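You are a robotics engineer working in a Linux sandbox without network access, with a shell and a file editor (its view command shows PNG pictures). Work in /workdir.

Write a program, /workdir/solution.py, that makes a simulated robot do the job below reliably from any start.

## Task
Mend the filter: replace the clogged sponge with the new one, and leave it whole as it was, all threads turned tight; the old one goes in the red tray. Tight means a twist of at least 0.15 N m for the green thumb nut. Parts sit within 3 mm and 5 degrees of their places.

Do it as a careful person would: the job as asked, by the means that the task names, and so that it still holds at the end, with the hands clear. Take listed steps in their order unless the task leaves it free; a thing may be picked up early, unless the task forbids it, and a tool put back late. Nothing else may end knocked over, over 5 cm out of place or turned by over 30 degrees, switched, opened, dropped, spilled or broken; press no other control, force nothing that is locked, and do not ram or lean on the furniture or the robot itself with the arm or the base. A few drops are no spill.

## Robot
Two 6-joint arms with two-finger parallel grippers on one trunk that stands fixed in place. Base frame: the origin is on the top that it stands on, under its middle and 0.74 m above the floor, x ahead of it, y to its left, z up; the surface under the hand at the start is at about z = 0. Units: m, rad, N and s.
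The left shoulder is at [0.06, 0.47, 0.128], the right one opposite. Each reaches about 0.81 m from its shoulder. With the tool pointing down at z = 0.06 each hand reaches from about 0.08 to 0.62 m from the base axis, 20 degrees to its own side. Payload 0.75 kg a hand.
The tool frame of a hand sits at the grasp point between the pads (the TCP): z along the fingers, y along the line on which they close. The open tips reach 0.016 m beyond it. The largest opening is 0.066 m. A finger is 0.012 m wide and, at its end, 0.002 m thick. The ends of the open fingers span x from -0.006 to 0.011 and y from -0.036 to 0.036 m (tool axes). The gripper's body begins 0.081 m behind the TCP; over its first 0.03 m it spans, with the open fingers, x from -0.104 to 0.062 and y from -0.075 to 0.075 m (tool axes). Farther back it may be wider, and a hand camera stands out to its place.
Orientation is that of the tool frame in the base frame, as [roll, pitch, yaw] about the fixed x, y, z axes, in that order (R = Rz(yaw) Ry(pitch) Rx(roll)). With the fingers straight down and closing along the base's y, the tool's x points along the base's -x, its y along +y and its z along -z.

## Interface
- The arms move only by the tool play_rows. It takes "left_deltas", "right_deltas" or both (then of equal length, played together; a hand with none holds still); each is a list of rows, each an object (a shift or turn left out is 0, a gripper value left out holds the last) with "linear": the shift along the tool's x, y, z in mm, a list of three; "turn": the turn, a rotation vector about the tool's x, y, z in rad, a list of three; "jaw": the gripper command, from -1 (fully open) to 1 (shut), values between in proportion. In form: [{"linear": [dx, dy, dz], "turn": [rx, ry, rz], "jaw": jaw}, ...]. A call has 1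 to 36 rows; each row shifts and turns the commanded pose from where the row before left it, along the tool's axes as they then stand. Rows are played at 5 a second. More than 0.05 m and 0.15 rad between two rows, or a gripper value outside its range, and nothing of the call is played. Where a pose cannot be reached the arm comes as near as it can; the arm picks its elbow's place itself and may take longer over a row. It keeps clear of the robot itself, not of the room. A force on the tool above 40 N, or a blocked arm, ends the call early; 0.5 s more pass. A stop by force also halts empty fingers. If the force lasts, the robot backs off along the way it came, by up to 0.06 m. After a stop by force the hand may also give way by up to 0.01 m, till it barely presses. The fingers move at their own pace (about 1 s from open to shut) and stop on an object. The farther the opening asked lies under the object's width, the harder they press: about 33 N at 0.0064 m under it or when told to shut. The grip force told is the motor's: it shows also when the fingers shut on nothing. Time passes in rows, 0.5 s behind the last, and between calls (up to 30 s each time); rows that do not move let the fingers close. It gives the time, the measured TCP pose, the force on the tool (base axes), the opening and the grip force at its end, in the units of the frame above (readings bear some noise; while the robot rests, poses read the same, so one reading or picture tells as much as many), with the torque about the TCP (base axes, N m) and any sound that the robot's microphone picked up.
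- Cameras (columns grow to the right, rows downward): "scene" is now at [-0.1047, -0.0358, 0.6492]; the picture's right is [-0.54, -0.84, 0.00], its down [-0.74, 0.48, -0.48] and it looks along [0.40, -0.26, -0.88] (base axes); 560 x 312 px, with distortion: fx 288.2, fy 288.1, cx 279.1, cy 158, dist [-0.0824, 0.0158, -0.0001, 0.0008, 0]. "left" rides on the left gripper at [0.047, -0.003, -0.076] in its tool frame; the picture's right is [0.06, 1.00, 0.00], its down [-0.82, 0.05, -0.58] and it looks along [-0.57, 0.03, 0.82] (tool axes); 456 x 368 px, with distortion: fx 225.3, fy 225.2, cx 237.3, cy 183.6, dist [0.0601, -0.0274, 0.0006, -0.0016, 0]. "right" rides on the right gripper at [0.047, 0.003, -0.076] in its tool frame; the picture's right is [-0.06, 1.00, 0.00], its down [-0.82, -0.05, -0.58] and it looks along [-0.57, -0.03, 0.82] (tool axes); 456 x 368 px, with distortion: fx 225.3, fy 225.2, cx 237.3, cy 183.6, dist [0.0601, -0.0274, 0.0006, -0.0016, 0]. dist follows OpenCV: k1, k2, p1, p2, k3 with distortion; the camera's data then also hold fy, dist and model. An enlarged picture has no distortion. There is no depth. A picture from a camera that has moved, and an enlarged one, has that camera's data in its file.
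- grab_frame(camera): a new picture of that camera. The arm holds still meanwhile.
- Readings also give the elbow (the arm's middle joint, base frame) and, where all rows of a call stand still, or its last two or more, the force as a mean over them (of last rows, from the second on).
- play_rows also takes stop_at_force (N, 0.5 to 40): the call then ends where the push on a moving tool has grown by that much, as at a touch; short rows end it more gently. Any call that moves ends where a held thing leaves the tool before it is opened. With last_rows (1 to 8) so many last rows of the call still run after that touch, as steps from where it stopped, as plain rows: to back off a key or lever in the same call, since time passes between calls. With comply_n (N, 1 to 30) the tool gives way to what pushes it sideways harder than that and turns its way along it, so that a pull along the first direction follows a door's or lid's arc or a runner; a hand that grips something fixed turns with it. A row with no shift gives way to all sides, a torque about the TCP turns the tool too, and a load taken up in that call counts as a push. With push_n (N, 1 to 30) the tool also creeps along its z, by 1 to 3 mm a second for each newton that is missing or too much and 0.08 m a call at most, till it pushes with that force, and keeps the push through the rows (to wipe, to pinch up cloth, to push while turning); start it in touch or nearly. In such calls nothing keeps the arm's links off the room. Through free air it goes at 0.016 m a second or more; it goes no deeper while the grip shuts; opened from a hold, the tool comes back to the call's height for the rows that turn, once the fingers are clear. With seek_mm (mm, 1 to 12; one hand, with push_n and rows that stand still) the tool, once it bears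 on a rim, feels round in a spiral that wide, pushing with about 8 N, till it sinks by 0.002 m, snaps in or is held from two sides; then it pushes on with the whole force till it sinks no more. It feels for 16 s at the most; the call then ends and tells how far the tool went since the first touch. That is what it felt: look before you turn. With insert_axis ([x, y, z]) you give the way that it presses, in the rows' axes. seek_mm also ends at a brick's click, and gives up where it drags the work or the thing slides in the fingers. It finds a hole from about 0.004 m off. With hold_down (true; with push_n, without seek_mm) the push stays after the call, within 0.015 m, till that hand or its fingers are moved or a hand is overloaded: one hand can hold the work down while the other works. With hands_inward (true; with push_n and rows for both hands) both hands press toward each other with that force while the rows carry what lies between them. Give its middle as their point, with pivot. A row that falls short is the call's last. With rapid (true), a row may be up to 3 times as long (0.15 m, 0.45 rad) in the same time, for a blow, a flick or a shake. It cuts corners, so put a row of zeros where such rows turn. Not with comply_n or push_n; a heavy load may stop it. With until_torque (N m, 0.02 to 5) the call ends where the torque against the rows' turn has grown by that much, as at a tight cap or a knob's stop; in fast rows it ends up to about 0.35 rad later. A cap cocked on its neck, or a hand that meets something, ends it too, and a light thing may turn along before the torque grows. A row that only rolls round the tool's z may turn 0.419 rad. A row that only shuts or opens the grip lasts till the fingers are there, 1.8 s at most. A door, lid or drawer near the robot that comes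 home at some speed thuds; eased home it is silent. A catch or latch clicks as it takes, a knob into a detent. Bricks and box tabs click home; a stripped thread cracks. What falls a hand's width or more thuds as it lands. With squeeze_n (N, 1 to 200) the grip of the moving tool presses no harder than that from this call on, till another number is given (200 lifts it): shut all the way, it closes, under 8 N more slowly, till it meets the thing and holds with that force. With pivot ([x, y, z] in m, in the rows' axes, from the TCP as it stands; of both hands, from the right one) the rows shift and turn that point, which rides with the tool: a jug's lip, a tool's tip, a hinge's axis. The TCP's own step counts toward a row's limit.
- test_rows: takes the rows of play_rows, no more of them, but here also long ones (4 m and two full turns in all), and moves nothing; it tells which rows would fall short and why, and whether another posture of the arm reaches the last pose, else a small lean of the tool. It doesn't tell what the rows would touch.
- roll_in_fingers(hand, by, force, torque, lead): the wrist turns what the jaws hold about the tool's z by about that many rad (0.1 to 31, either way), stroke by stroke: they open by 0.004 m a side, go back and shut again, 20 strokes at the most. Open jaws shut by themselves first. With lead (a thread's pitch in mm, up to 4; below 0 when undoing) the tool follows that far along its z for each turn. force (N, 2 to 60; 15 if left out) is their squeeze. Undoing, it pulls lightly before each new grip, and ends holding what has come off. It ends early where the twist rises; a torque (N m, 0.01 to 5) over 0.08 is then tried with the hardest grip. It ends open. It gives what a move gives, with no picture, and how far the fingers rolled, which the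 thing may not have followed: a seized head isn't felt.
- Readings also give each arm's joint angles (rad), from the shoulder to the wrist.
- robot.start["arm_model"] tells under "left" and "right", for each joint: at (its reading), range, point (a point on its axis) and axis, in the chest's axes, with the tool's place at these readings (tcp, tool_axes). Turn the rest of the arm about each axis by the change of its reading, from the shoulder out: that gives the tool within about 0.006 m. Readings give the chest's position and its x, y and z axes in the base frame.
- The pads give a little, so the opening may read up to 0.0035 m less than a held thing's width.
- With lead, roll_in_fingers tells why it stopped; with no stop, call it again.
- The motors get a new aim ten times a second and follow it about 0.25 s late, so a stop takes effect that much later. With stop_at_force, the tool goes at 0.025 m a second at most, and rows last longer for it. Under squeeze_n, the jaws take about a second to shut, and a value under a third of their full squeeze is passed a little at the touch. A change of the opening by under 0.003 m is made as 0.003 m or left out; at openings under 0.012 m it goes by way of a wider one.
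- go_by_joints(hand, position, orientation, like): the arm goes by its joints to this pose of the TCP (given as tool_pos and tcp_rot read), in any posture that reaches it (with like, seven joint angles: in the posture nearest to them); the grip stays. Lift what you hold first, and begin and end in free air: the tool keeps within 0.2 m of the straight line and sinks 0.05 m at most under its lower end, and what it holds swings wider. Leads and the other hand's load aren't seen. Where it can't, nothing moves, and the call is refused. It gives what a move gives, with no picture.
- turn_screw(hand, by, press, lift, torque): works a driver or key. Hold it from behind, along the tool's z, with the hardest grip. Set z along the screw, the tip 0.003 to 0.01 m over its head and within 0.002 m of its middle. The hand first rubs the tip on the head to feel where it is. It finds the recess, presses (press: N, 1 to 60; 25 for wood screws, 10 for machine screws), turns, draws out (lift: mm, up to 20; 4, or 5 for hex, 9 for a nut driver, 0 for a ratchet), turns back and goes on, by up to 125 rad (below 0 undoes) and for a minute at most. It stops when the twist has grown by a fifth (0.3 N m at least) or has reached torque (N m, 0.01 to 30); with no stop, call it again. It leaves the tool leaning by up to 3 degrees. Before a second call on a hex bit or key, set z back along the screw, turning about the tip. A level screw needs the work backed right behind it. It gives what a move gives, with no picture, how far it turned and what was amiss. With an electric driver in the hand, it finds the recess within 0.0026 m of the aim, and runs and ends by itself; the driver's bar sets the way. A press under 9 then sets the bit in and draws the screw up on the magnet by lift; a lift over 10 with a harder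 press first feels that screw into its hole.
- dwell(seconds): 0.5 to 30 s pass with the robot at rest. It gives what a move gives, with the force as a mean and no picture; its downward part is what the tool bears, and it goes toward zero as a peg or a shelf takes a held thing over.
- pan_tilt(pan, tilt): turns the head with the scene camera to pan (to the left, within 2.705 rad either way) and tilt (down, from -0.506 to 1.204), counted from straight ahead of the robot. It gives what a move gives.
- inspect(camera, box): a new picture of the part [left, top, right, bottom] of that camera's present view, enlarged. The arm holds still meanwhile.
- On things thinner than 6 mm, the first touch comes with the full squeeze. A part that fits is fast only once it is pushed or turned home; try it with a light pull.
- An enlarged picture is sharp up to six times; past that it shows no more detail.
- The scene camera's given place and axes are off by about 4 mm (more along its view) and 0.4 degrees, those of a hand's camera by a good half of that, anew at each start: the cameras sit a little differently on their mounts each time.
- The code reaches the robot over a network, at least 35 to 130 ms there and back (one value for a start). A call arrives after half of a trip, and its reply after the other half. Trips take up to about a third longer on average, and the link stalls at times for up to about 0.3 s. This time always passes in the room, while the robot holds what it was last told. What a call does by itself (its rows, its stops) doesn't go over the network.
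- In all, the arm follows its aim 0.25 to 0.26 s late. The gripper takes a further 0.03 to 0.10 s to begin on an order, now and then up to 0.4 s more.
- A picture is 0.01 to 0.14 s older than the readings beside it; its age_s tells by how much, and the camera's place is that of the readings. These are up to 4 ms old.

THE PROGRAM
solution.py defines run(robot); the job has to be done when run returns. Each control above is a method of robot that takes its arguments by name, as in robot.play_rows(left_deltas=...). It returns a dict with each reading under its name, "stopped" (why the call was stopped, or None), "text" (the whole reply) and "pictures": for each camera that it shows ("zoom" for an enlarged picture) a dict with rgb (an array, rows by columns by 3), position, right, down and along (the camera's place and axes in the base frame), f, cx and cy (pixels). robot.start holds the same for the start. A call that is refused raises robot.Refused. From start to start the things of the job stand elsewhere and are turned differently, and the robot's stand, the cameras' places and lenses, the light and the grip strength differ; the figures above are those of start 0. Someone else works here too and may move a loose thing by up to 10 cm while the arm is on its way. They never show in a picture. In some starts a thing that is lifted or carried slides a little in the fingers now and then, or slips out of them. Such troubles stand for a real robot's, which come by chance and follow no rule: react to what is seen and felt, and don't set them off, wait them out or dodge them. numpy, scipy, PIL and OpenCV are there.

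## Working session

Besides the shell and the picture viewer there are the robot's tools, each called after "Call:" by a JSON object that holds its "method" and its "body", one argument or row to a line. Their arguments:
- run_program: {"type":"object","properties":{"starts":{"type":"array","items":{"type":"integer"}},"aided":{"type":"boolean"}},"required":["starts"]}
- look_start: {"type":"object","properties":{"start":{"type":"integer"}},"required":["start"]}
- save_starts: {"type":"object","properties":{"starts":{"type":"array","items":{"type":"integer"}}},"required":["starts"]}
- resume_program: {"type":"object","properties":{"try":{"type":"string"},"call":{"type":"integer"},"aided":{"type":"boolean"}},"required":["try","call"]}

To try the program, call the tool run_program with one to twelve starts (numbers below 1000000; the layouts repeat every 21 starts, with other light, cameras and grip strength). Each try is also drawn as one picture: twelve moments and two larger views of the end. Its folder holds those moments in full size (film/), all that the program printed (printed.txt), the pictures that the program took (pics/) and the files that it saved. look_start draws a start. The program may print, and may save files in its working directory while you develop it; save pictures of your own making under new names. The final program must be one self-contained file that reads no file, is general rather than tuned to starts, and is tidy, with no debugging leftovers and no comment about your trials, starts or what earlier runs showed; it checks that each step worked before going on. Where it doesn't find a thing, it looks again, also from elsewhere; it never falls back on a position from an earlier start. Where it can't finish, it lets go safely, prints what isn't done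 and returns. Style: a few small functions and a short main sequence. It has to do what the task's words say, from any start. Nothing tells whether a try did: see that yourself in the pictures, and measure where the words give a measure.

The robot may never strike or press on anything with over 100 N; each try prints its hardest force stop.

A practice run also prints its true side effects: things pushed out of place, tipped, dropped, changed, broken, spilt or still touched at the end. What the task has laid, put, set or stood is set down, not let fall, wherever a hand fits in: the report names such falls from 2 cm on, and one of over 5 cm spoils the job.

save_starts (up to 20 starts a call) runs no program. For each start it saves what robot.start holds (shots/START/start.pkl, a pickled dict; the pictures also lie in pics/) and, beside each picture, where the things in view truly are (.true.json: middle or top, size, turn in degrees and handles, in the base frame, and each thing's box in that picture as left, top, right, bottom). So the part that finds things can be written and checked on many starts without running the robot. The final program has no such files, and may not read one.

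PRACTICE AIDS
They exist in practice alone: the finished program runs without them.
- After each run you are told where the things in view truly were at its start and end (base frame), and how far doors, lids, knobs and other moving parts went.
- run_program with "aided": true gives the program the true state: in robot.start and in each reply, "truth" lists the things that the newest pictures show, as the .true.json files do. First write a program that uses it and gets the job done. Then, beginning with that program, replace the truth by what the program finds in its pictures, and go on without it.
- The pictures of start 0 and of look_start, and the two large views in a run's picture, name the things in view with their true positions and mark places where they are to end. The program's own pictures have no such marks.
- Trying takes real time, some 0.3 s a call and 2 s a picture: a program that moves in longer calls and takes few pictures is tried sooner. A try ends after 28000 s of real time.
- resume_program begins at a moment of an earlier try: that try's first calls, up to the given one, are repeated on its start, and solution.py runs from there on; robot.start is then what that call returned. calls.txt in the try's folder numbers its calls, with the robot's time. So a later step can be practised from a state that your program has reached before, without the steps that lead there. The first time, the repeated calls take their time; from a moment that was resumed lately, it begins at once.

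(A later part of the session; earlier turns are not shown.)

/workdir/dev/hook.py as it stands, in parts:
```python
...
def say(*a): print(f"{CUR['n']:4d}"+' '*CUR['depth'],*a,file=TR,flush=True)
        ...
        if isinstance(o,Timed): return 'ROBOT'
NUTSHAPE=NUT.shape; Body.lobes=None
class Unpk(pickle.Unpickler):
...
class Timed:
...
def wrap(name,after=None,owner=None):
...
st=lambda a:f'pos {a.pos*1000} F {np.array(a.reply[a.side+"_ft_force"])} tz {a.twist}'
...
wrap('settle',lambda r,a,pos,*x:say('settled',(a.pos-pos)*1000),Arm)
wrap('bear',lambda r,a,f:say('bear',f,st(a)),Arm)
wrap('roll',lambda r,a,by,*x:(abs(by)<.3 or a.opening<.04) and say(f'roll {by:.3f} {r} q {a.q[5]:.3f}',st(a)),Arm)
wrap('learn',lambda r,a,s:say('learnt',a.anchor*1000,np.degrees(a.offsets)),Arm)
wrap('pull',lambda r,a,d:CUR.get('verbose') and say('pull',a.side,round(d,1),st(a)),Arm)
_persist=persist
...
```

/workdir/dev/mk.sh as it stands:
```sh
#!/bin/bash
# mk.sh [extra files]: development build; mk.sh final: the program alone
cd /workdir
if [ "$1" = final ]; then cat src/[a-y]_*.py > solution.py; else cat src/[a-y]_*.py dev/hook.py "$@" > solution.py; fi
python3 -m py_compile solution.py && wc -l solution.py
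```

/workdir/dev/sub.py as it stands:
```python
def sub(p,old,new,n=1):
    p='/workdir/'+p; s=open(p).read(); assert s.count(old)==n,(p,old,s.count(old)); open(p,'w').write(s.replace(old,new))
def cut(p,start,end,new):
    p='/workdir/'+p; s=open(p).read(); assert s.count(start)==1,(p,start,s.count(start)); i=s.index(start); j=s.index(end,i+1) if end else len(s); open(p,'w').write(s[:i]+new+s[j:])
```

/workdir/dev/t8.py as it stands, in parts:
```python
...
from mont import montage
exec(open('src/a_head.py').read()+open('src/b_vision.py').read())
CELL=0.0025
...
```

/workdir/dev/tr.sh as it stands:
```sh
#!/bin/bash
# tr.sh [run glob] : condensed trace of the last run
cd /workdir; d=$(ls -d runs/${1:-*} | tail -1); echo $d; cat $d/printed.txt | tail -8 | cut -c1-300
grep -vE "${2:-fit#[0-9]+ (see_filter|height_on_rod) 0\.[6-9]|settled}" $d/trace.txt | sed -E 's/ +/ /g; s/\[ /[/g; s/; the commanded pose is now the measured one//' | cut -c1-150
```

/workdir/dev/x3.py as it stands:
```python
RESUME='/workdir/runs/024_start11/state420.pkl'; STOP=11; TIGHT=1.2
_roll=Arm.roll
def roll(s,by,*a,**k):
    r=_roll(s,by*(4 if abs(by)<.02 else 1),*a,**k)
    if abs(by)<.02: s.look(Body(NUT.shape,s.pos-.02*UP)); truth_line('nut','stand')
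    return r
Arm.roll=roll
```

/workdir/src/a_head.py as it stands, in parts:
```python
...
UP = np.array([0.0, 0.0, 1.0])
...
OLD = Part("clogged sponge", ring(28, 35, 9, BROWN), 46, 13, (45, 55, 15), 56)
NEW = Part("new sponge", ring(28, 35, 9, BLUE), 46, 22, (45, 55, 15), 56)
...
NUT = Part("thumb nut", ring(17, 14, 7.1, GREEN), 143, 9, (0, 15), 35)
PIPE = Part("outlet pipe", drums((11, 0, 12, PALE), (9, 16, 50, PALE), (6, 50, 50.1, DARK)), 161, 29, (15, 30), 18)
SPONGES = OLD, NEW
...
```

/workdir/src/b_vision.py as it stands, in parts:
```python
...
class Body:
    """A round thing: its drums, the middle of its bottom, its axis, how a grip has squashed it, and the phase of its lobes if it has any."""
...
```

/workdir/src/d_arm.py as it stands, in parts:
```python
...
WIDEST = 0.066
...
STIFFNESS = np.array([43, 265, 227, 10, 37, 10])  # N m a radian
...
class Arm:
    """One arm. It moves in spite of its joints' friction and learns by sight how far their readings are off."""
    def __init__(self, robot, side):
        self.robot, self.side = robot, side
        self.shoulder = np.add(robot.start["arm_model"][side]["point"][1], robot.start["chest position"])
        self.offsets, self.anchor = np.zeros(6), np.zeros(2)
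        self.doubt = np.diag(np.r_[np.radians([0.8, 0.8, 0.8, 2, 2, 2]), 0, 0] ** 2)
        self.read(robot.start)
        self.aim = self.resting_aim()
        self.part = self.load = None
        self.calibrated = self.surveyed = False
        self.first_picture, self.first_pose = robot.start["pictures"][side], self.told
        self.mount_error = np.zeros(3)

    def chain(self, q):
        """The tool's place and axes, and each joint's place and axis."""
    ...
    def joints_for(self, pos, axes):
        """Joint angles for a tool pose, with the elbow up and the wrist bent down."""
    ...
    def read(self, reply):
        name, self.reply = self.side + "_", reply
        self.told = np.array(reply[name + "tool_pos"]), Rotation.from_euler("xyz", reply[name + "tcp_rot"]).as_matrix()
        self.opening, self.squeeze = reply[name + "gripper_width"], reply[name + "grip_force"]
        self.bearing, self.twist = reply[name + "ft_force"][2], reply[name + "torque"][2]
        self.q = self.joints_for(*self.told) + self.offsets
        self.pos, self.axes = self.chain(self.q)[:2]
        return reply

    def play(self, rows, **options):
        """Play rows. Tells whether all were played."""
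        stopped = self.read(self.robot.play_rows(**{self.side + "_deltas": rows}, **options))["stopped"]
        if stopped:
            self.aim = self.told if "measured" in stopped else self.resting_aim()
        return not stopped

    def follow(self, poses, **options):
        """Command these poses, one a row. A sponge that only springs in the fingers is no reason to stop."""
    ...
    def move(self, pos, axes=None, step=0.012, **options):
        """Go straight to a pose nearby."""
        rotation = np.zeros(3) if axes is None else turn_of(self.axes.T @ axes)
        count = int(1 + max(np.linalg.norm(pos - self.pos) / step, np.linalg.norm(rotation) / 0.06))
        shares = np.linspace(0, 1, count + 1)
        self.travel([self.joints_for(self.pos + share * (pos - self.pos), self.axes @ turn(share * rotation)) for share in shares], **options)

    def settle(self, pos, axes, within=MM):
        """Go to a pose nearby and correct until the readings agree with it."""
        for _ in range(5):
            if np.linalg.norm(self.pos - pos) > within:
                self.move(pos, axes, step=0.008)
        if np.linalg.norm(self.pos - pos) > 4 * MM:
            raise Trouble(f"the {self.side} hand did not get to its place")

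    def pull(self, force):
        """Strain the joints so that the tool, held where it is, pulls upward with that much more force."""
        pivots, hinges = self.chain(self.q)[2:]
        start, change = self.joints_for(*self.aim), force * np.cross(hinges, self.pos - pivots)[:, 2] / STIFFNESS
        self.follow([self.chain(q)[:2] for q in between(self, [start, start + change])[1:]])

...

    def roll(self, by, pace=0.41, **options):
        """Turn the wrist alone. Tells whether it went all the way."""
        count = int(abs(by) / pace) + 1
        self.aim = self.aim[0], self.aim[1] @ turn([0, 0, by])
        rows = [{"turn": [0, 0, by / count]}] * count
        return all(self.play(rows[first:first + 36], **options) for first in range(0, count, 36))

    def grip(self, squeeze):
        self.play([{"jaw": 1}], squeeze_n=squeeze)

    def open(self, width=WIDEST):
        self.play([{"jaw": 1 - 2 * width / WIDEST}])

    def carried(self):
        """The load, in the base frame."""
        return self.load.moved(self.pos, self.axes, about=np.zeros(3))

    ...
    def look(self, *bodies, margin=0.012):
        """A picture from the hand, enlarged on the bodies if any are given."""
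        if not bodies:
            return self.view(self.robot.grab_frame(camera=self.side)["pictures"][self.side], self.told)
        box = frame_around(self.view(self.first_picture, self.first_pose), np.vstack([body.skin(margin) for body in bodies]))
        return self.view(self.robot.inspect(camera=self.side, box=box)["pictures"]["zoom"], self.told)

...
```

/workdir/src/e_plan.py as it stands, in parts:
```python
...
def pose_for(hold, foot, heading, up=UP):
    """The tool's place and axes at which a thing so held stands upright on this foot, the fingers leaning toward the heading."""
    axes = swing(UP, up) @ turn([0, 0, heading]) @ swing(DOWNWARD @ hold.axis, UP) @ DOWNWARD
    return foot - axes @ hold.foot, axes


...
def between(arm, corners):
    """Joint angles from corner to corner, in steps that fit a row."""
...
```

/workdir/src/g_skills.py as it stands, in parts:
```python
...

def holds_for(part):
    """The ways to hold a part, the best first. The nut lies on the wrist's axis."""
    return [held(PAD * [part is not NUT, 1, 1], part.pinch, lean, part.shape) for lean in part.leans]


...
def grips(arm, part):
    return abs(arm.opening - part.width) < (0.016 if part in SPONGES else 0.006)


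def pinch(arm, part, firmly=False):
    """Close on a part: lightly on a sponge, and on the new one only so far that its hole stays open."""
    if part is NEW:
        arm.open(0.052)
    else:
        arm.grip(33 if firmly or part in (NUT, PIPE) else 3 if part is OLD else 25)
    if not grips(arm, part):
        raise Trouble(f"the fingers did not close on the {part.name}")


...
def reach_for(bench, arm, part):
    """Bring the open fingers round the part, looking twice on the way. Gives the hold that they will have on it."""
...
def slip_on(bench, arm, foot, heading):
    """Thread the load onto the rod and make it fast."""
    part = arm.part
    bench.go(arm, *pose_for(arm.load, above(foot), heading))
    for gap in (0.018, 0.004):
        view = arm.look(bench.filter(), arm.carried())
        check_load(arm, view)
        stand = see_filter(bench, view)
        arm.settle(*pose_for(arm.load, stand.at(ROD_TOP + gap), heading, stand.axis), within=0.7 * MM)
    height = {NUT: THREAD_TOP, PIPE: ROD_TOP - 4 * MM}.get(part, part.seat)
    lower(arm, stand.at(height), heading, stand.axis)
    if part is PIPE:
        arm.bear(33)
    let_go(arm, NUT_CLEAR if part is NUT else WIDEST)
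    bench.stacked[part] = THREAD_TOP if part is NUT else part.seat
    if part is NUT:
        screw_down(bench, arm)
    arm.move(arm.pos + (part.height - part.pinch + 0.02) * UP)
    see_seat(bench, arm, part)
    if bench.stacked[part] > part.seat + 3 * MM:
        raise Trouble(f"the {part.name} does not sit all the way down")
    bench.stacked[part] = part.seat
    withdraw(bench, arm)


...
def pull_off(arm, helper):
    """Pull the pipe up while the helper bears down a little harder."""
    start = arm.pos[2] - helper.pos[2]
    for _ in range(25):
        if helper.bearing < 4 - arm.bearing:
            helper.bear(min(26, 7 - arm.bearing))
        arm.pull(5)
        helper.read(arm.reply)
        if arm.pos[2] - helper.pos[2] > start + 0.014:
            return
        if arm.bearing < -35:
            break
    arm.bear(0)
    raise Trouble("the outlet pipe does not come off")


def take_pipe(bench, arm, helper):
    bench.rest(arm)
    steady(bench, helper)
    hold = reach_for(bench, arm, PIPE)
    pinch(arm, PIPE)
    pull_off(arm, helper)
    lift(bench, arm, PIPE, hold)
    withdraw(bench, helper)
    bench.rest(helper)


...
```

```bash
cd /workdir; for s in 1 9 14 3 7; do echo "-- $s"; dev/tr.sh "027_start$s" | grep -A14 "STEP 6" | grep -E "pinch|>>|best_fit|TRUTH" | sed -n '2,6p' | cut -c1-120; done; dev/tr.sh 027_start7 | awk '$1>=600 && $1<=610' | grep -v fit# | cut -c1-110;  dev/tr.sh 027_start14 | awk '$1>=258 && $1<=272' | cut -c1-110
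```

```text
-- 1
 312 TRUTH filsta[244, -92, 86]y-154t0 newspo[116, -130, 18]y-115t0
 314 fit#152 best_fit 0.80 moved [0.2 -0.4 -1. ] lean [-0.6 -0.1] foot [114. -132.8 -1. ]
 314 TRUTH filsta[244, -92, 86]y-154t0 newspo[116, -130, 18]y-115t0
 319 pinch 0.052 8.3 pos [109.4 -135.9 28.9] F [-0.7 -0.5 -1.4] tz 0.03
 320 >> ['stopped in row 1 (right hand): the held thing left the tool']
-- 9
 343 TRUTH filsta[276, -4, 86]y-97t0 newspo[118, -186, 18]y-106t0
 345 fit#121 best_fit 0.90 moved [-0.1 0.3 -0.4] lean [-0.6 -0.3] foot [118.2 -185.7 -0.4]
 345 TRUTH filsta[276, -4, 86]y-97t0 newspo[118, -186, 18]y-106t0
 347 >> ['stopped in row 1 (right hand): the held thing left the tool']
 347 pinch 0.052 0.5 pos [115.2 -189.2 31.7] F [1.1 -1.3 1.9] tz 0.01
-- 14
 314 TRUTH filsta[64, -234, 86]y-22t0 newspo[151, -243, 18]y-82t0
 316 fit#134 best_fit 0.98 moved [0.3 0.1 -0.6] lean [-0. 0.1] foot [145. -241. -0.6]
 316 TRUTH filsta[64, -234, 86]y-22t0 newspo[151, -243, 18]y-82t0
 319 >> ['stopped in row 1 (right hand): the held thing left the tool']
 319 pinch 0.047 1.1 pos [145.3 -241.7 32. ] F [1.3 0.2 -0.2] tz -0.04
-- 3
 319 TRUTH filsta[202, 25, 86]y-84t0 newspo[130, -238, 18]y-82t0
 321 fit#168 best_fit 0.94 moved [0.1 0.3 -0.6] lean [0.1 0.8] foot [126.8 -240.5 -0.6]
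 321 TRUTH filsta[202, 25, 86]y-84t0 newspo[130, -238, 18]y-82t0
 324 >> ['stopped in row 1 (left hand): the held thing left the tool']
 324 pinch 0.0505 0.3 pos [127.1 -234.2 28.6] F [0.3 0.8 -1. ] tz 0.02
-- 7
 322 TRUTH filsta[131, -63, 86]y-108t0 newspo[38, -131, 18]y-116t0
 324 fit#161 best_fit 0.89 moved [-0.4 -0.1 0.8] lean [0.7 -0.1] foot [27.1 -127.7 0.8]
 324 TRUTH filsta[131, -63, 86]y-108t0 newspo[38, -131, 18]y-116t0
 329 pinch 0.0522 6.1 pos [22.1 -130. 31.8] F [0.5 -0.8 -0.4] tz -0.01
 330 >> ['stopped in row 1 (right hand): the held thing left the tool']
 600 load [9.7 -0.5 38.6] [-14.6 -0.3] 0.0161 32.9
 600 TRUTH filsta[132, -82, 86]y-139t0 outpip[132, -82, 214]y-71t0
 604 lowered [0.2 0.8 0.9] pos [124.3 -80. 208.2] F [-0.2 1.1 4. ] tz 0.0
 605 pull right -12.0 pos [124.3 -82.3 202.5] F [-0.1 9.3 15.8] tz 0.0
 606 pull right -12.0 pos [123.1 -86.2 196.8] F [-0.8 11.1 25. ] tz -0.02
 607 pull right -8.0 pos [122.3 -89.7 193.7] F [0. 9.1 24.6] tz 0.02
 608 pull right -8.4 pos [122.2 -90.7 192.2] F [0.9 12.3 37.1] tz -0.01
 609 >> ['stopped in row 1 (right hand): the force on the tool passed its limit at 40 N (the readings are from
 609 !!TROUBLE pull the right arm was stopped in row 1 (right hand): the force on the tool passed its limit at
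 609 regroup outlet pipe t=936/1469
 259 pinch 0.0546 22.1 pos [58.6 -233.5 108. ] F [-0.2 -0.2 -0.5] tz 0.03
 259 lift right white basket t=422/780
 260 >> ['stopped in row 10 (right hand): the held thing left the tool']
 260 !!TROUBLE lift the right arm was stopped in row 10 (right hand): the held thing left the tool
 260 regroup white basket t=425/784
 267 fit#117 search 0.57 moved [-2.1 -0.8 3. ] lean [-0.1 0.3] foot [63.5 -237.7 3. ]
 267 find_part white basket t=435/796
 270 take white basket t=439/798
 272 TRUTH filsta[64, -234, 86]y-23t0 rinbas[65, -235, 94]y-11t0
```

```bash
cd /workdir; ls runs/027_start9/state* runs/027_start14/state* | sed 's/.*start//' | tr '\n' ' '; python3 - <<'EOF'
exec(open('/workdir/dev/sub.py').read())
a,d,g,h='src/a_head.py','src/d_arm.py','src/g_skills.py','src/h_main.py'
sub(a,'161, 29, (15, 30), 18)','161, 24, (15, 30), 18)')
cut(d,'    def pull(','    def roll(','''    def pull(self, force, line):
        """Strain the joints so that the tool pulls upward with that much more force, keeping to the upright line through a pose."""
        pivots, hinges = self.chain(self.q)[2:]
        strayed = self.q - self.joints_for(np.r_[line[0][:2], self.pos[2]], line[1])
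        start, torques = self.joints_for(*self.aim), force * np.cross(hinges, self.pos - pivots)[:, 2]
        self.follow([self.chain(q)[:2] for q in between(self, [start, start + torques / STIFFNESS - 0.7 * strayed])[1:]])

    def bear(self, force, line=None):
        """Bear down with about this force on what the tool holds."""
        line = line or (self.pos, self.axes)
        for _ in range(10):
            if abs(self.bearing - force) > 2.5:
                self.pull(np.clip(self.bearing - force, -8, 12), line)

''')
sub(d,'''        name, self.reply = self.side + "_", reply
''','''        name, self.reply = self.side + "_", reply
        self.snapped |= "snap" in reply["text"]
''')
sub(d,'''        self.read(robot.start)
''','''        self.snapped = False
        self.read(robot.start)
''')
sub(g,'''    start = arm.pos[2] - helper.pos[2]
''','''    start, line, helper_line = arm.pos[2] - helper.pos[2], (arm.pos, arm.axes), (helper.pos, helper.axes)
''')
sub(g,'helper.bear(min(26, 7 - arm.bearing))','helper.bear(min(26, 7 - arm.bearing), helper_line)')
sub(g,'arm.pull(5)','arm.pull(5, line)')
sub(g,'        arm.bear(33)\n','        push_home(arm)\n')
sub(g,'def take_pipe(','''def push_home(arm):
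    """Push the pipe down harder and harder until it snaps on."""
    arm.snapped, line = False, (arm.pos, arm.axes)
    for force in (10, 16, 22, 27, 31, 34):
        if not arm.snapped:
            arm.bear(force, line)


def take_pipe(''')
sub(g,'''    if part is NEW:
        arm.open(0.052)
    else:
        arm.grip(33 if firmly or part in (NUT, PIPE) else 3 if part is OLD else 25)''','''    arm.grip(33 if firmly else SQUEEZES.get(part, 25))''')
sub(g,'def holds_for(','''SQUEEZES = {OLD: 3, NEW: 2, NUT: 33, PIPE: 33}


def holds_for(''')
sub(g,'"""Close on a part: lightly on a sponge, and on the new one only so far that its hole stays open."""','"""Close on a part, only lightly on a sponge."""')
sub(g,'(0.016 if part in SPONGES','(0.024 if part in SPONGES')
sub('dev/hook.py',"lambda r,a,d:CUR.get","lambda r,a,d,l:CUR.get"); sub('dev/hook.py',"wrap('bear',lambda r,a,f:","wrap('bear',lambda r,a,f,*x:")
sub('dev/hook.py',"NUTSHAPE=NUT.shape;","NUTSHAPE=NUT.shape; Arm.snapped=False;")
EOF
cat > dev/x4.py <<'EOF'
STOP=7
def lower(arm,foot,heading,up=UP):
    pos,axes=pose_for(arm.load,foot,heading,up)
    for z in (.16,.148,.135,.12,.09,.06,.044):
        if z<foot[2]-.003 or foot[2]<.03 and z>.05: continue
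        arm.move(pos+(z-foot[2] if foot[2]>.03 else -.002)*up,axes,step=.005,free=False); arm.look(arm.carried(),margin=.02)
        say('at',z,arm.opening,arm.squeeze,st(arm),[(np.array(t['centre'])*1000-arm.pos*1000,t['tilt']) for t in CUR['truth'] if 'new' in t['name']])
EOF
echo "RESUME='/workdir/runs/027_start9/state341.pkl'" > dev/x3.py; dev/mk.sh dev/x3.py dev/x4.py
```

```text
14/state13.pkl 14/state219.pkl 14/state237.pkl 14/state253.pkl 14/state286.pkl 14/state312.pkl 14/state80.pkl 9/state14.pkl 9/state265.pkl 9/state283.pkl 9/state299.pkl 9/state316.pkl 9/state341.pkl 9/state89.pkl 1465 solution.py
```

Call:
{"method": "resume_program", "body": {
  "try": "027_start9",
  "call": 341,
  "aided": true
}}

```text
start 9: the program crashed; ended at 719 s after 123 calls; force stops 0; side effects: none; picture: runs/028_start9/film.png
truly, at the start (base frame, m): filter stand middle [0.283, -0.001, 0.086], turned -101.0 degrees; green gravel basket middle [0.283, -0.001, 0.033], turned -101.0 degrees; new sponge middle [0.118, -0.186, 0.018], turned -106.0 degrees; white ring basket middle [0.283, -0.001, 0.094], turned -101.0 degrees; orange carbon basket middle [0.283, -0.001, 0.12], turned -101.0 degrees; filter cover middle [0.283, -0.001, 0.138], turned -101.0 degrees; green thumb nut middle [0.283, -0.001, 0.15], turned -101.0 degrees; outlet pipe middle [0.283, -0.001, 0.186], turned -101.0 degrees; clogged sponge middle [0.283, -0.001, 0.063], turned -101.0 degrees; tower scrap top [0.233, 0.199, 0.004], turned -122.0 degrees; red tray middle [0.233, 0.199, 0.015], turned -122.0 degrees; leaflet middle [0.39, -0.322, 0.133], turned -90.0 degrees
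truly, at the end (base frame, m): filter stand middle [0.276, -0.004, 0.086], turned -97.0 degrees; green gravel basket middle [0.276, -0.004, 0.033], turned -97.0 degrees; new sponge middle [0.197, -0.016, 0.024], turned 28.0 degrees; white ring basket middle [0.08, -0.101, 0.013], turned -82.0 degrees; orange carbon basket middle [0.217, -0.219, 0.013], turned -148.0 degrees; filter cover middle [0.14, 0.051, 0.005], turned -87.0 degrees; green thumb nut middle [0.202, -0.113, 0.007], turned -170.0 degrees; outlet pipe middle [0.156, -0.038, 0.025], turned -78.0 degrees; clogged sponge middle [0.239, 0.197, 0.022], turned -143.0 degrees; tower scrap top [0.233, 0.199, 0.004], turned -122.0 degrees; red tray middle [0.233, 0.199, 0.015], turned -122.0 degrees; leaflet middle [0.39, -0.322, 0.133], turned -90.0 degrees
Trying again: the new sponge is not seen straight on the rod.
Trying again: the new sponge is not seen where it stood.
Trying again: the new sponge is not seen where it stood.
Trying again: the new sponge is not seen where it stood.
Traceback (most recent call last):
  File "solution.py", line 1454, in run
    for step in STEPS[k:STOP]: persist(bench,*step)
                               ~~~~~~~^^^^^^^^^^^^^
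  File "solution.py", line 1444, in persist
    say('==== STEP',k,part.name,goal.__name__); CUR['verbose']=part is PIPE; dump(LOG,'log.pkl'); _persist(bench,part,goal)
                                                                                                  ~~~~~~~~^^^^^^^^^^^^^^^^^
  File "solution.py", line 1310, in persist
    bring(bench, part, goal)
    ~~~~~^^^^^^^^^^^^^^^^^^^
  File "solution.py", line 1263, in bring
    arm = take(bench, part, able + bench.arms)
  File "solution.py", line 1421, in g
    try: r=f(*a,**k)
           ~^^^^^^^^
  File "solution.py", line 1015, in take
    hold = reach_for(bench, arm, part)
  File "solution.py", line 988, in reach_for
    seen = see_part(bench, arm, part)
  File "solution.py", line 1421, in g
    try: r=f(*a,**k)
           ~^^^^^^^^
  File "solution.py", line 893, in see_part
    raise Trouble(f"the {part.name} is not seen where it stood")
<run_path>.Trouble: the new sponge is not seen where it stood
```

```bash
cd /workdir; dev/tr.sh | grep -E "pinch|>>| at |TROUBLE|load|seat|best_fit" | cut -c1-140 | head -40
```

```text
 343 fit#0 best_fit 0.98 moved [0.9 3.7 -0.6] lean [-0.4 -0. ] foot [118. -186.2 -0.6]
 345 fit#1 best_fit 0.92 moved [-0.2 0.5 -0.1] lean [-0.6 -0.3] foot [118.1 -185.6 -0.1]
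 347 pinch 0.0524 0.5 pos [114.7 -189.8 31.4] F [0.3 -2.4 0.6] tz 0.06
 349 fit#2 best_fit 0.62 moved [-2.4 2.7 -1.1] lean [-0.1 0.4] foot [115.6 -183.9 62.4]
 349 fit#3 best_fit 0.61 moved [4. -0.9 6.6] lean [-0.6 1.6] foot [122.2 -188.1 62.2]
 349 fit#4 best_fit 0.60 moved [4. -2.2 -9. ] lean [0.3 -0.4] foot [121.8 -188.4 62.5]
 349 fit#5 best_fit 0.36 moved [-2.3 2.4 5.8] lean [0.1 -1.8] foot [115.6 -183.2 53.4]
 349 load [18.5 3.5 26.7] [-40.6 0.1] 0.0456 1.8
 351 fit#6 best_fit 0.62 moved [-1.2 -1.1 -0.4] lean [-1.4 -0.7] foot [271.8 -4.9 209.6]
 351 fit#7 best_fit 0.63 moved [-1.1 -1.1 7.5] lean [-1.3 -0.6] foot [271.8 -4.9 209.6]
 351 fit#8 best_fit 0.60 moved [-2.1 -0.4 -7.8] lean [-0.1 -0.9] foot [270.3 -4.2 210.3]
 351 fit#9 best_fit 0.39 moved [0.8 -1.6 5.7] lean [-2.7 0.2] foot [274.3 -5.8 199.8]
 351 load [19. 2.6 26.8] [-39.6 -0.5] 0.0456 1.7
 357 fit#12 best_fit 0.66 moved [0.4 -0.1 -0.2] lean [0.3 0.5] foot [272.1 -6.7 190.6]
 357 load [18.8 2.5 27.3] [-39.5 -0.3] 0.0456 1.8
 361 at 0.16 0.0428 3.1 pos [266.7 -6.4 193.5] F [-1. -4.2 3. ] tz 0.1 [(array([3.3, 0.4, -4.5]), 4)]
 363 at 0.148 0.0425 2.0 pos [267.2 -6.5 183.7] F [-0.8 0.8 5.2] tz -0.07 [(array([2.8, 0.5, 5.3]), 2)]
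 365 at 0.135 0.0432 1.3 pos [266.9 -6.7 168.3] F [0.3 -0.9 2.4] tz 0.01 [(array([0.1, -0.3, 18.7]), 11)]
 367 at 0.12 0.0432 1.5 pos [266.4 -7.2 152.9] F [0.4 1.9 2.1] tz -0.08 [(array([-13.4, 3.2, 19.1]), 69)]
 369 at 0.09 0.0408 11.8 pos [265.9 -7.2 121.3] F [0.1 2.4 1.6] tz -0.08 [(array([-16.9, 3.2, 14.7]), 86)]
 371 at 0.06 0.0343 1.6 pos [265.7 -7.8 91.6] F [-0.3 -0.7 2. ] tz 0.0 [(array([-17.7, 3.8, 13.4]), 92)]
 373 at 0.044 0.0347 2.5 pos [265.2 -8.2 77.2] F [-0.2 1.5 1.9] tz -0.13 [(array([-17.2, 4.2, 12.8]), 91)]
 376 !!TROUBLE see_seat the new sponge is not seen straight on the rod
 396 fit#24 best_fit 0.50 moved [-0.4 1.5 4.3] lean [-0.7 -0.2] foot [193.4 -18.5 4.3]
 398 fit#25 best_fit 0.38 moved [-0.2 -0.1 4.6] lean [-0.7 0.3] foot [193.4 -18.7 4.6]
 398 !!TROUBLE see_part the new sponge is not seen where it stood
 418 fit#32 best_fit 0.46 moved [-0.9 1.5 3.4] lean [-0.6 -0. ] foot [192.9 -18.6 3.4]
 420 fit#33 best_fit 0.38 moved [0.9 0.2 4.9] lean [-0.9 0.5] foot [194.2 -18.6 4.9]
 420 !!TROUBLE see_part the new sponge is not seen where it stood
 440 fit#40 best_fit 0.47 moved [-1. 1.7 3.9] lean [-0.6 -0.2] foot [192.7 -18.4 3.9]
 442 fit#41 best_fit 0.36 moved [1. 0.2 4.9] lean [-0.7 0.5] foot [194.1 -18.4 4.9]
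 442 !!TROUBLE see_part the new sponge is not seen where it stood
 462 fit#48 best_fit 0.47 moved [-0.5 1.4 2.6] lean [-0.2 0.1] foot [193. -18.7 2.6]
 464 fit#49 best_fit 0.35 moved [5.1 0.7 4.7] lean [-0.1 -0.1] foot [198.2 -18. 4.7]
 464 !!TROUBLE see_part the new sponge is not seen where it stood
```

```bash
cd /workdir; cat > dev/x2.py <<'EOF'

def run(robot):
    robot=G['ROBOT']=Timed(robot)
    k,bench=Unpk(open('/workdir/runs/027_start9/state341.pkl','rb')).load(); CUR['n']=341
    arm=bench.arms[0]; reach_for(bench,arm,NEW); arm.part=NEW; z0=arm.pos.copy(); ax=arm.axes
    def snap():
        arm.look(Body(OLD.shape,arm.pos-0.025*UP),margin=0.02)
        return [round(t['centre'][2]*1000-arm.pos[2]*1000,1) for t in CUR['truth'] if 'new' in t['name']]
    for w,sq in ((.052,2),(.051,2),(.050,2),(.051,1),(.049,1),(.051,4),(.0,1)):
        o=[]; arm.play([{"jaw":1-2*w/WIDEST}],squeeze_n=sq); o.append((arm.opening,arm.squeeze))
        for _ in range(4): arm.read(robot.dwell(seconds=.7)); o.append((arm.opening,arm.squeeze))
        a=snap(); arm.move(z0+.015*UP,step=.007); b=snap(); arm.read(robot.dwell(seconds=10)); c=snap()
        say('TEST',w,sq,' '.join(f'{x*1000:.1f}/{y}' for x,y in o),a,b,c,arm.opening,arm.squeeze)
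        arm.settle(z0,ax); arm.open(); robot.dwell(seconds=2)
EOF
dev/mk.sh dev/x2.py
```

```text
1471 solution.py
```

Call:
{"method": "resume_program", "body": {
  "try": "027_start9",
  "call": 341,
  "aided": true
}}

```text
start 9: the program ran to its end; ended at 743 s after 113 calls; force stops 0; side effects: none; picture: runs/029_start9/film.png
truly, at the start (base frame, m): filter stand middle [0.283, -0.001, 0.086], turned -101.0 degrees; green gravel basket middle [0.283, -0.001, 0.033], turned -101.0 degrees; new sponge middle [0.118, -0.186, 0.018], turned -106.0 degrees; white ring basket middle [0.283, -0.001, 0.094], turned -101.0 degrees; orange carbon basket middle [0.283, -0.001, 0.12], turned -101.0 degrees; filter cover middle [0.283, -0.001, 0.138], turned -101.0 degrees; green thumb nut middle [0.283, -0.001, 0.15], turned -101.0 degrees; outlet pipe middle [0.283, -0.001, 0.186], turned -101.0 degrees; clogged sponge middle [0.283, -0.001, 0.063], turned -101.0 degrees; tower scrap top [0.233, 0.199, 0.004], turned -122.0 degrees; red tray middle [0.233, 0.199, 0.015], turned -122.0 degrees; leaflet middle [0.39, -0.322, 0.133], turned -90.0 degrees
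truly, at the end (base frame, m): filter stand middle [0.276, -0.004, 0.086], turned -97.0 degrees; green gravel basket middle [0.276, -0.004, 0.033], turned -97.0 degrees; new sponge middle [0.12, -0.186, 0.018], turned -115.0 degrees; white ring basket middle [0.08, -0.101, 0.013], turned -82.0 degrees; orange carbon basket middle [0.217, -0.219, 0.013], turned -148.0 degrees; filter cover middle [0.14, 0.051, 0.005], turned -87.0 degrees; green thumb nut middle [0.202, -0.113, 0.007], turned -170.0 degrees; outlet pipe middle [0.156, -0.038, 0.025], turned -78.0 degrees; clogged sponge middle [0.239, 0.197, 0.022], turned -143.0 degrees; tower scrap top [0.233, 0.199, 0.004], turned -122.0 degrees; leaflet middle [0.39, -0.322, 0.133], turned -90.0 degrees; red tray middle [0.233, 0.199, 0.015], turned -122.0 degrees
```

```bash
cd /workdir; dev/tr.sh | grep -E "TEST|>>" | sed 's/np.float64//g; s/stopped in row//' | cut -c1-140 | head -40
```

```text
 353 >> [' 1 (right hand): the held thing left the tool']
 357 TEST 0.052 2 52.4/0.9 52.4/1.5 52.0/0.8 52.0/1.0 52.0/0.6 [(-13.5)] [(-13.7)] [(-13.1)] 0.052 0.2
 362 >> [' 1 (right hand): the held thing left the tool']
 371 TEST 0.051 2 49.3/2.4 48.3/2.9 47.3/18.3 46.6/16.0 51.3/1.1 [(-14.0)] [(-14.7)] [(-14.0)] 0.0513 0.8
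 383 >> [' 1 (right hand): the held thing left the tool']
 387 TEST 0.05 2 49.6/2.1 49.6/1.0 49.3/1.2 49.3/0.8 49.3/0.8 [(-12.4)] [(-11.2)] [(-12.0)] 0.0493 0.8
 401 TEST 0.051 1 51.3/0.5 51.3/0.3 51.3/1.1 51.3/0.4 51.3/0.9 [(-13.3)] [(-13.5)] [(-13.6)] 0.0513 0.5
 413 >> [' 1 (right hand): the held thing left the tool']
 417 TEST 0.049 1 51.3/0.2 51.3/0.9 42.2/8.4 49.0/1.8 49.0/1.0 [(-12.8)] [(-12.9)] [(-12.4)] 0.049 0.8
 423 >> [' 1 (right hand): the held thing left the tool']
 432 TEST 0.051 4 50.7/1.3 50.7/1.2 50.7/0.8 50.7/0.9 50.7/0.8 [(-12.8)] [(-13.1)] [(-13.2)] 0.0507 1.1
 447 TEST 0.0 1 53.0/0.9 53.0/0.7 49.3/0.9 49.3/1.6 49.3/2.0 [(-12.7)] [(-12.9)] [(-12.9)] 0.0493 0.8
```

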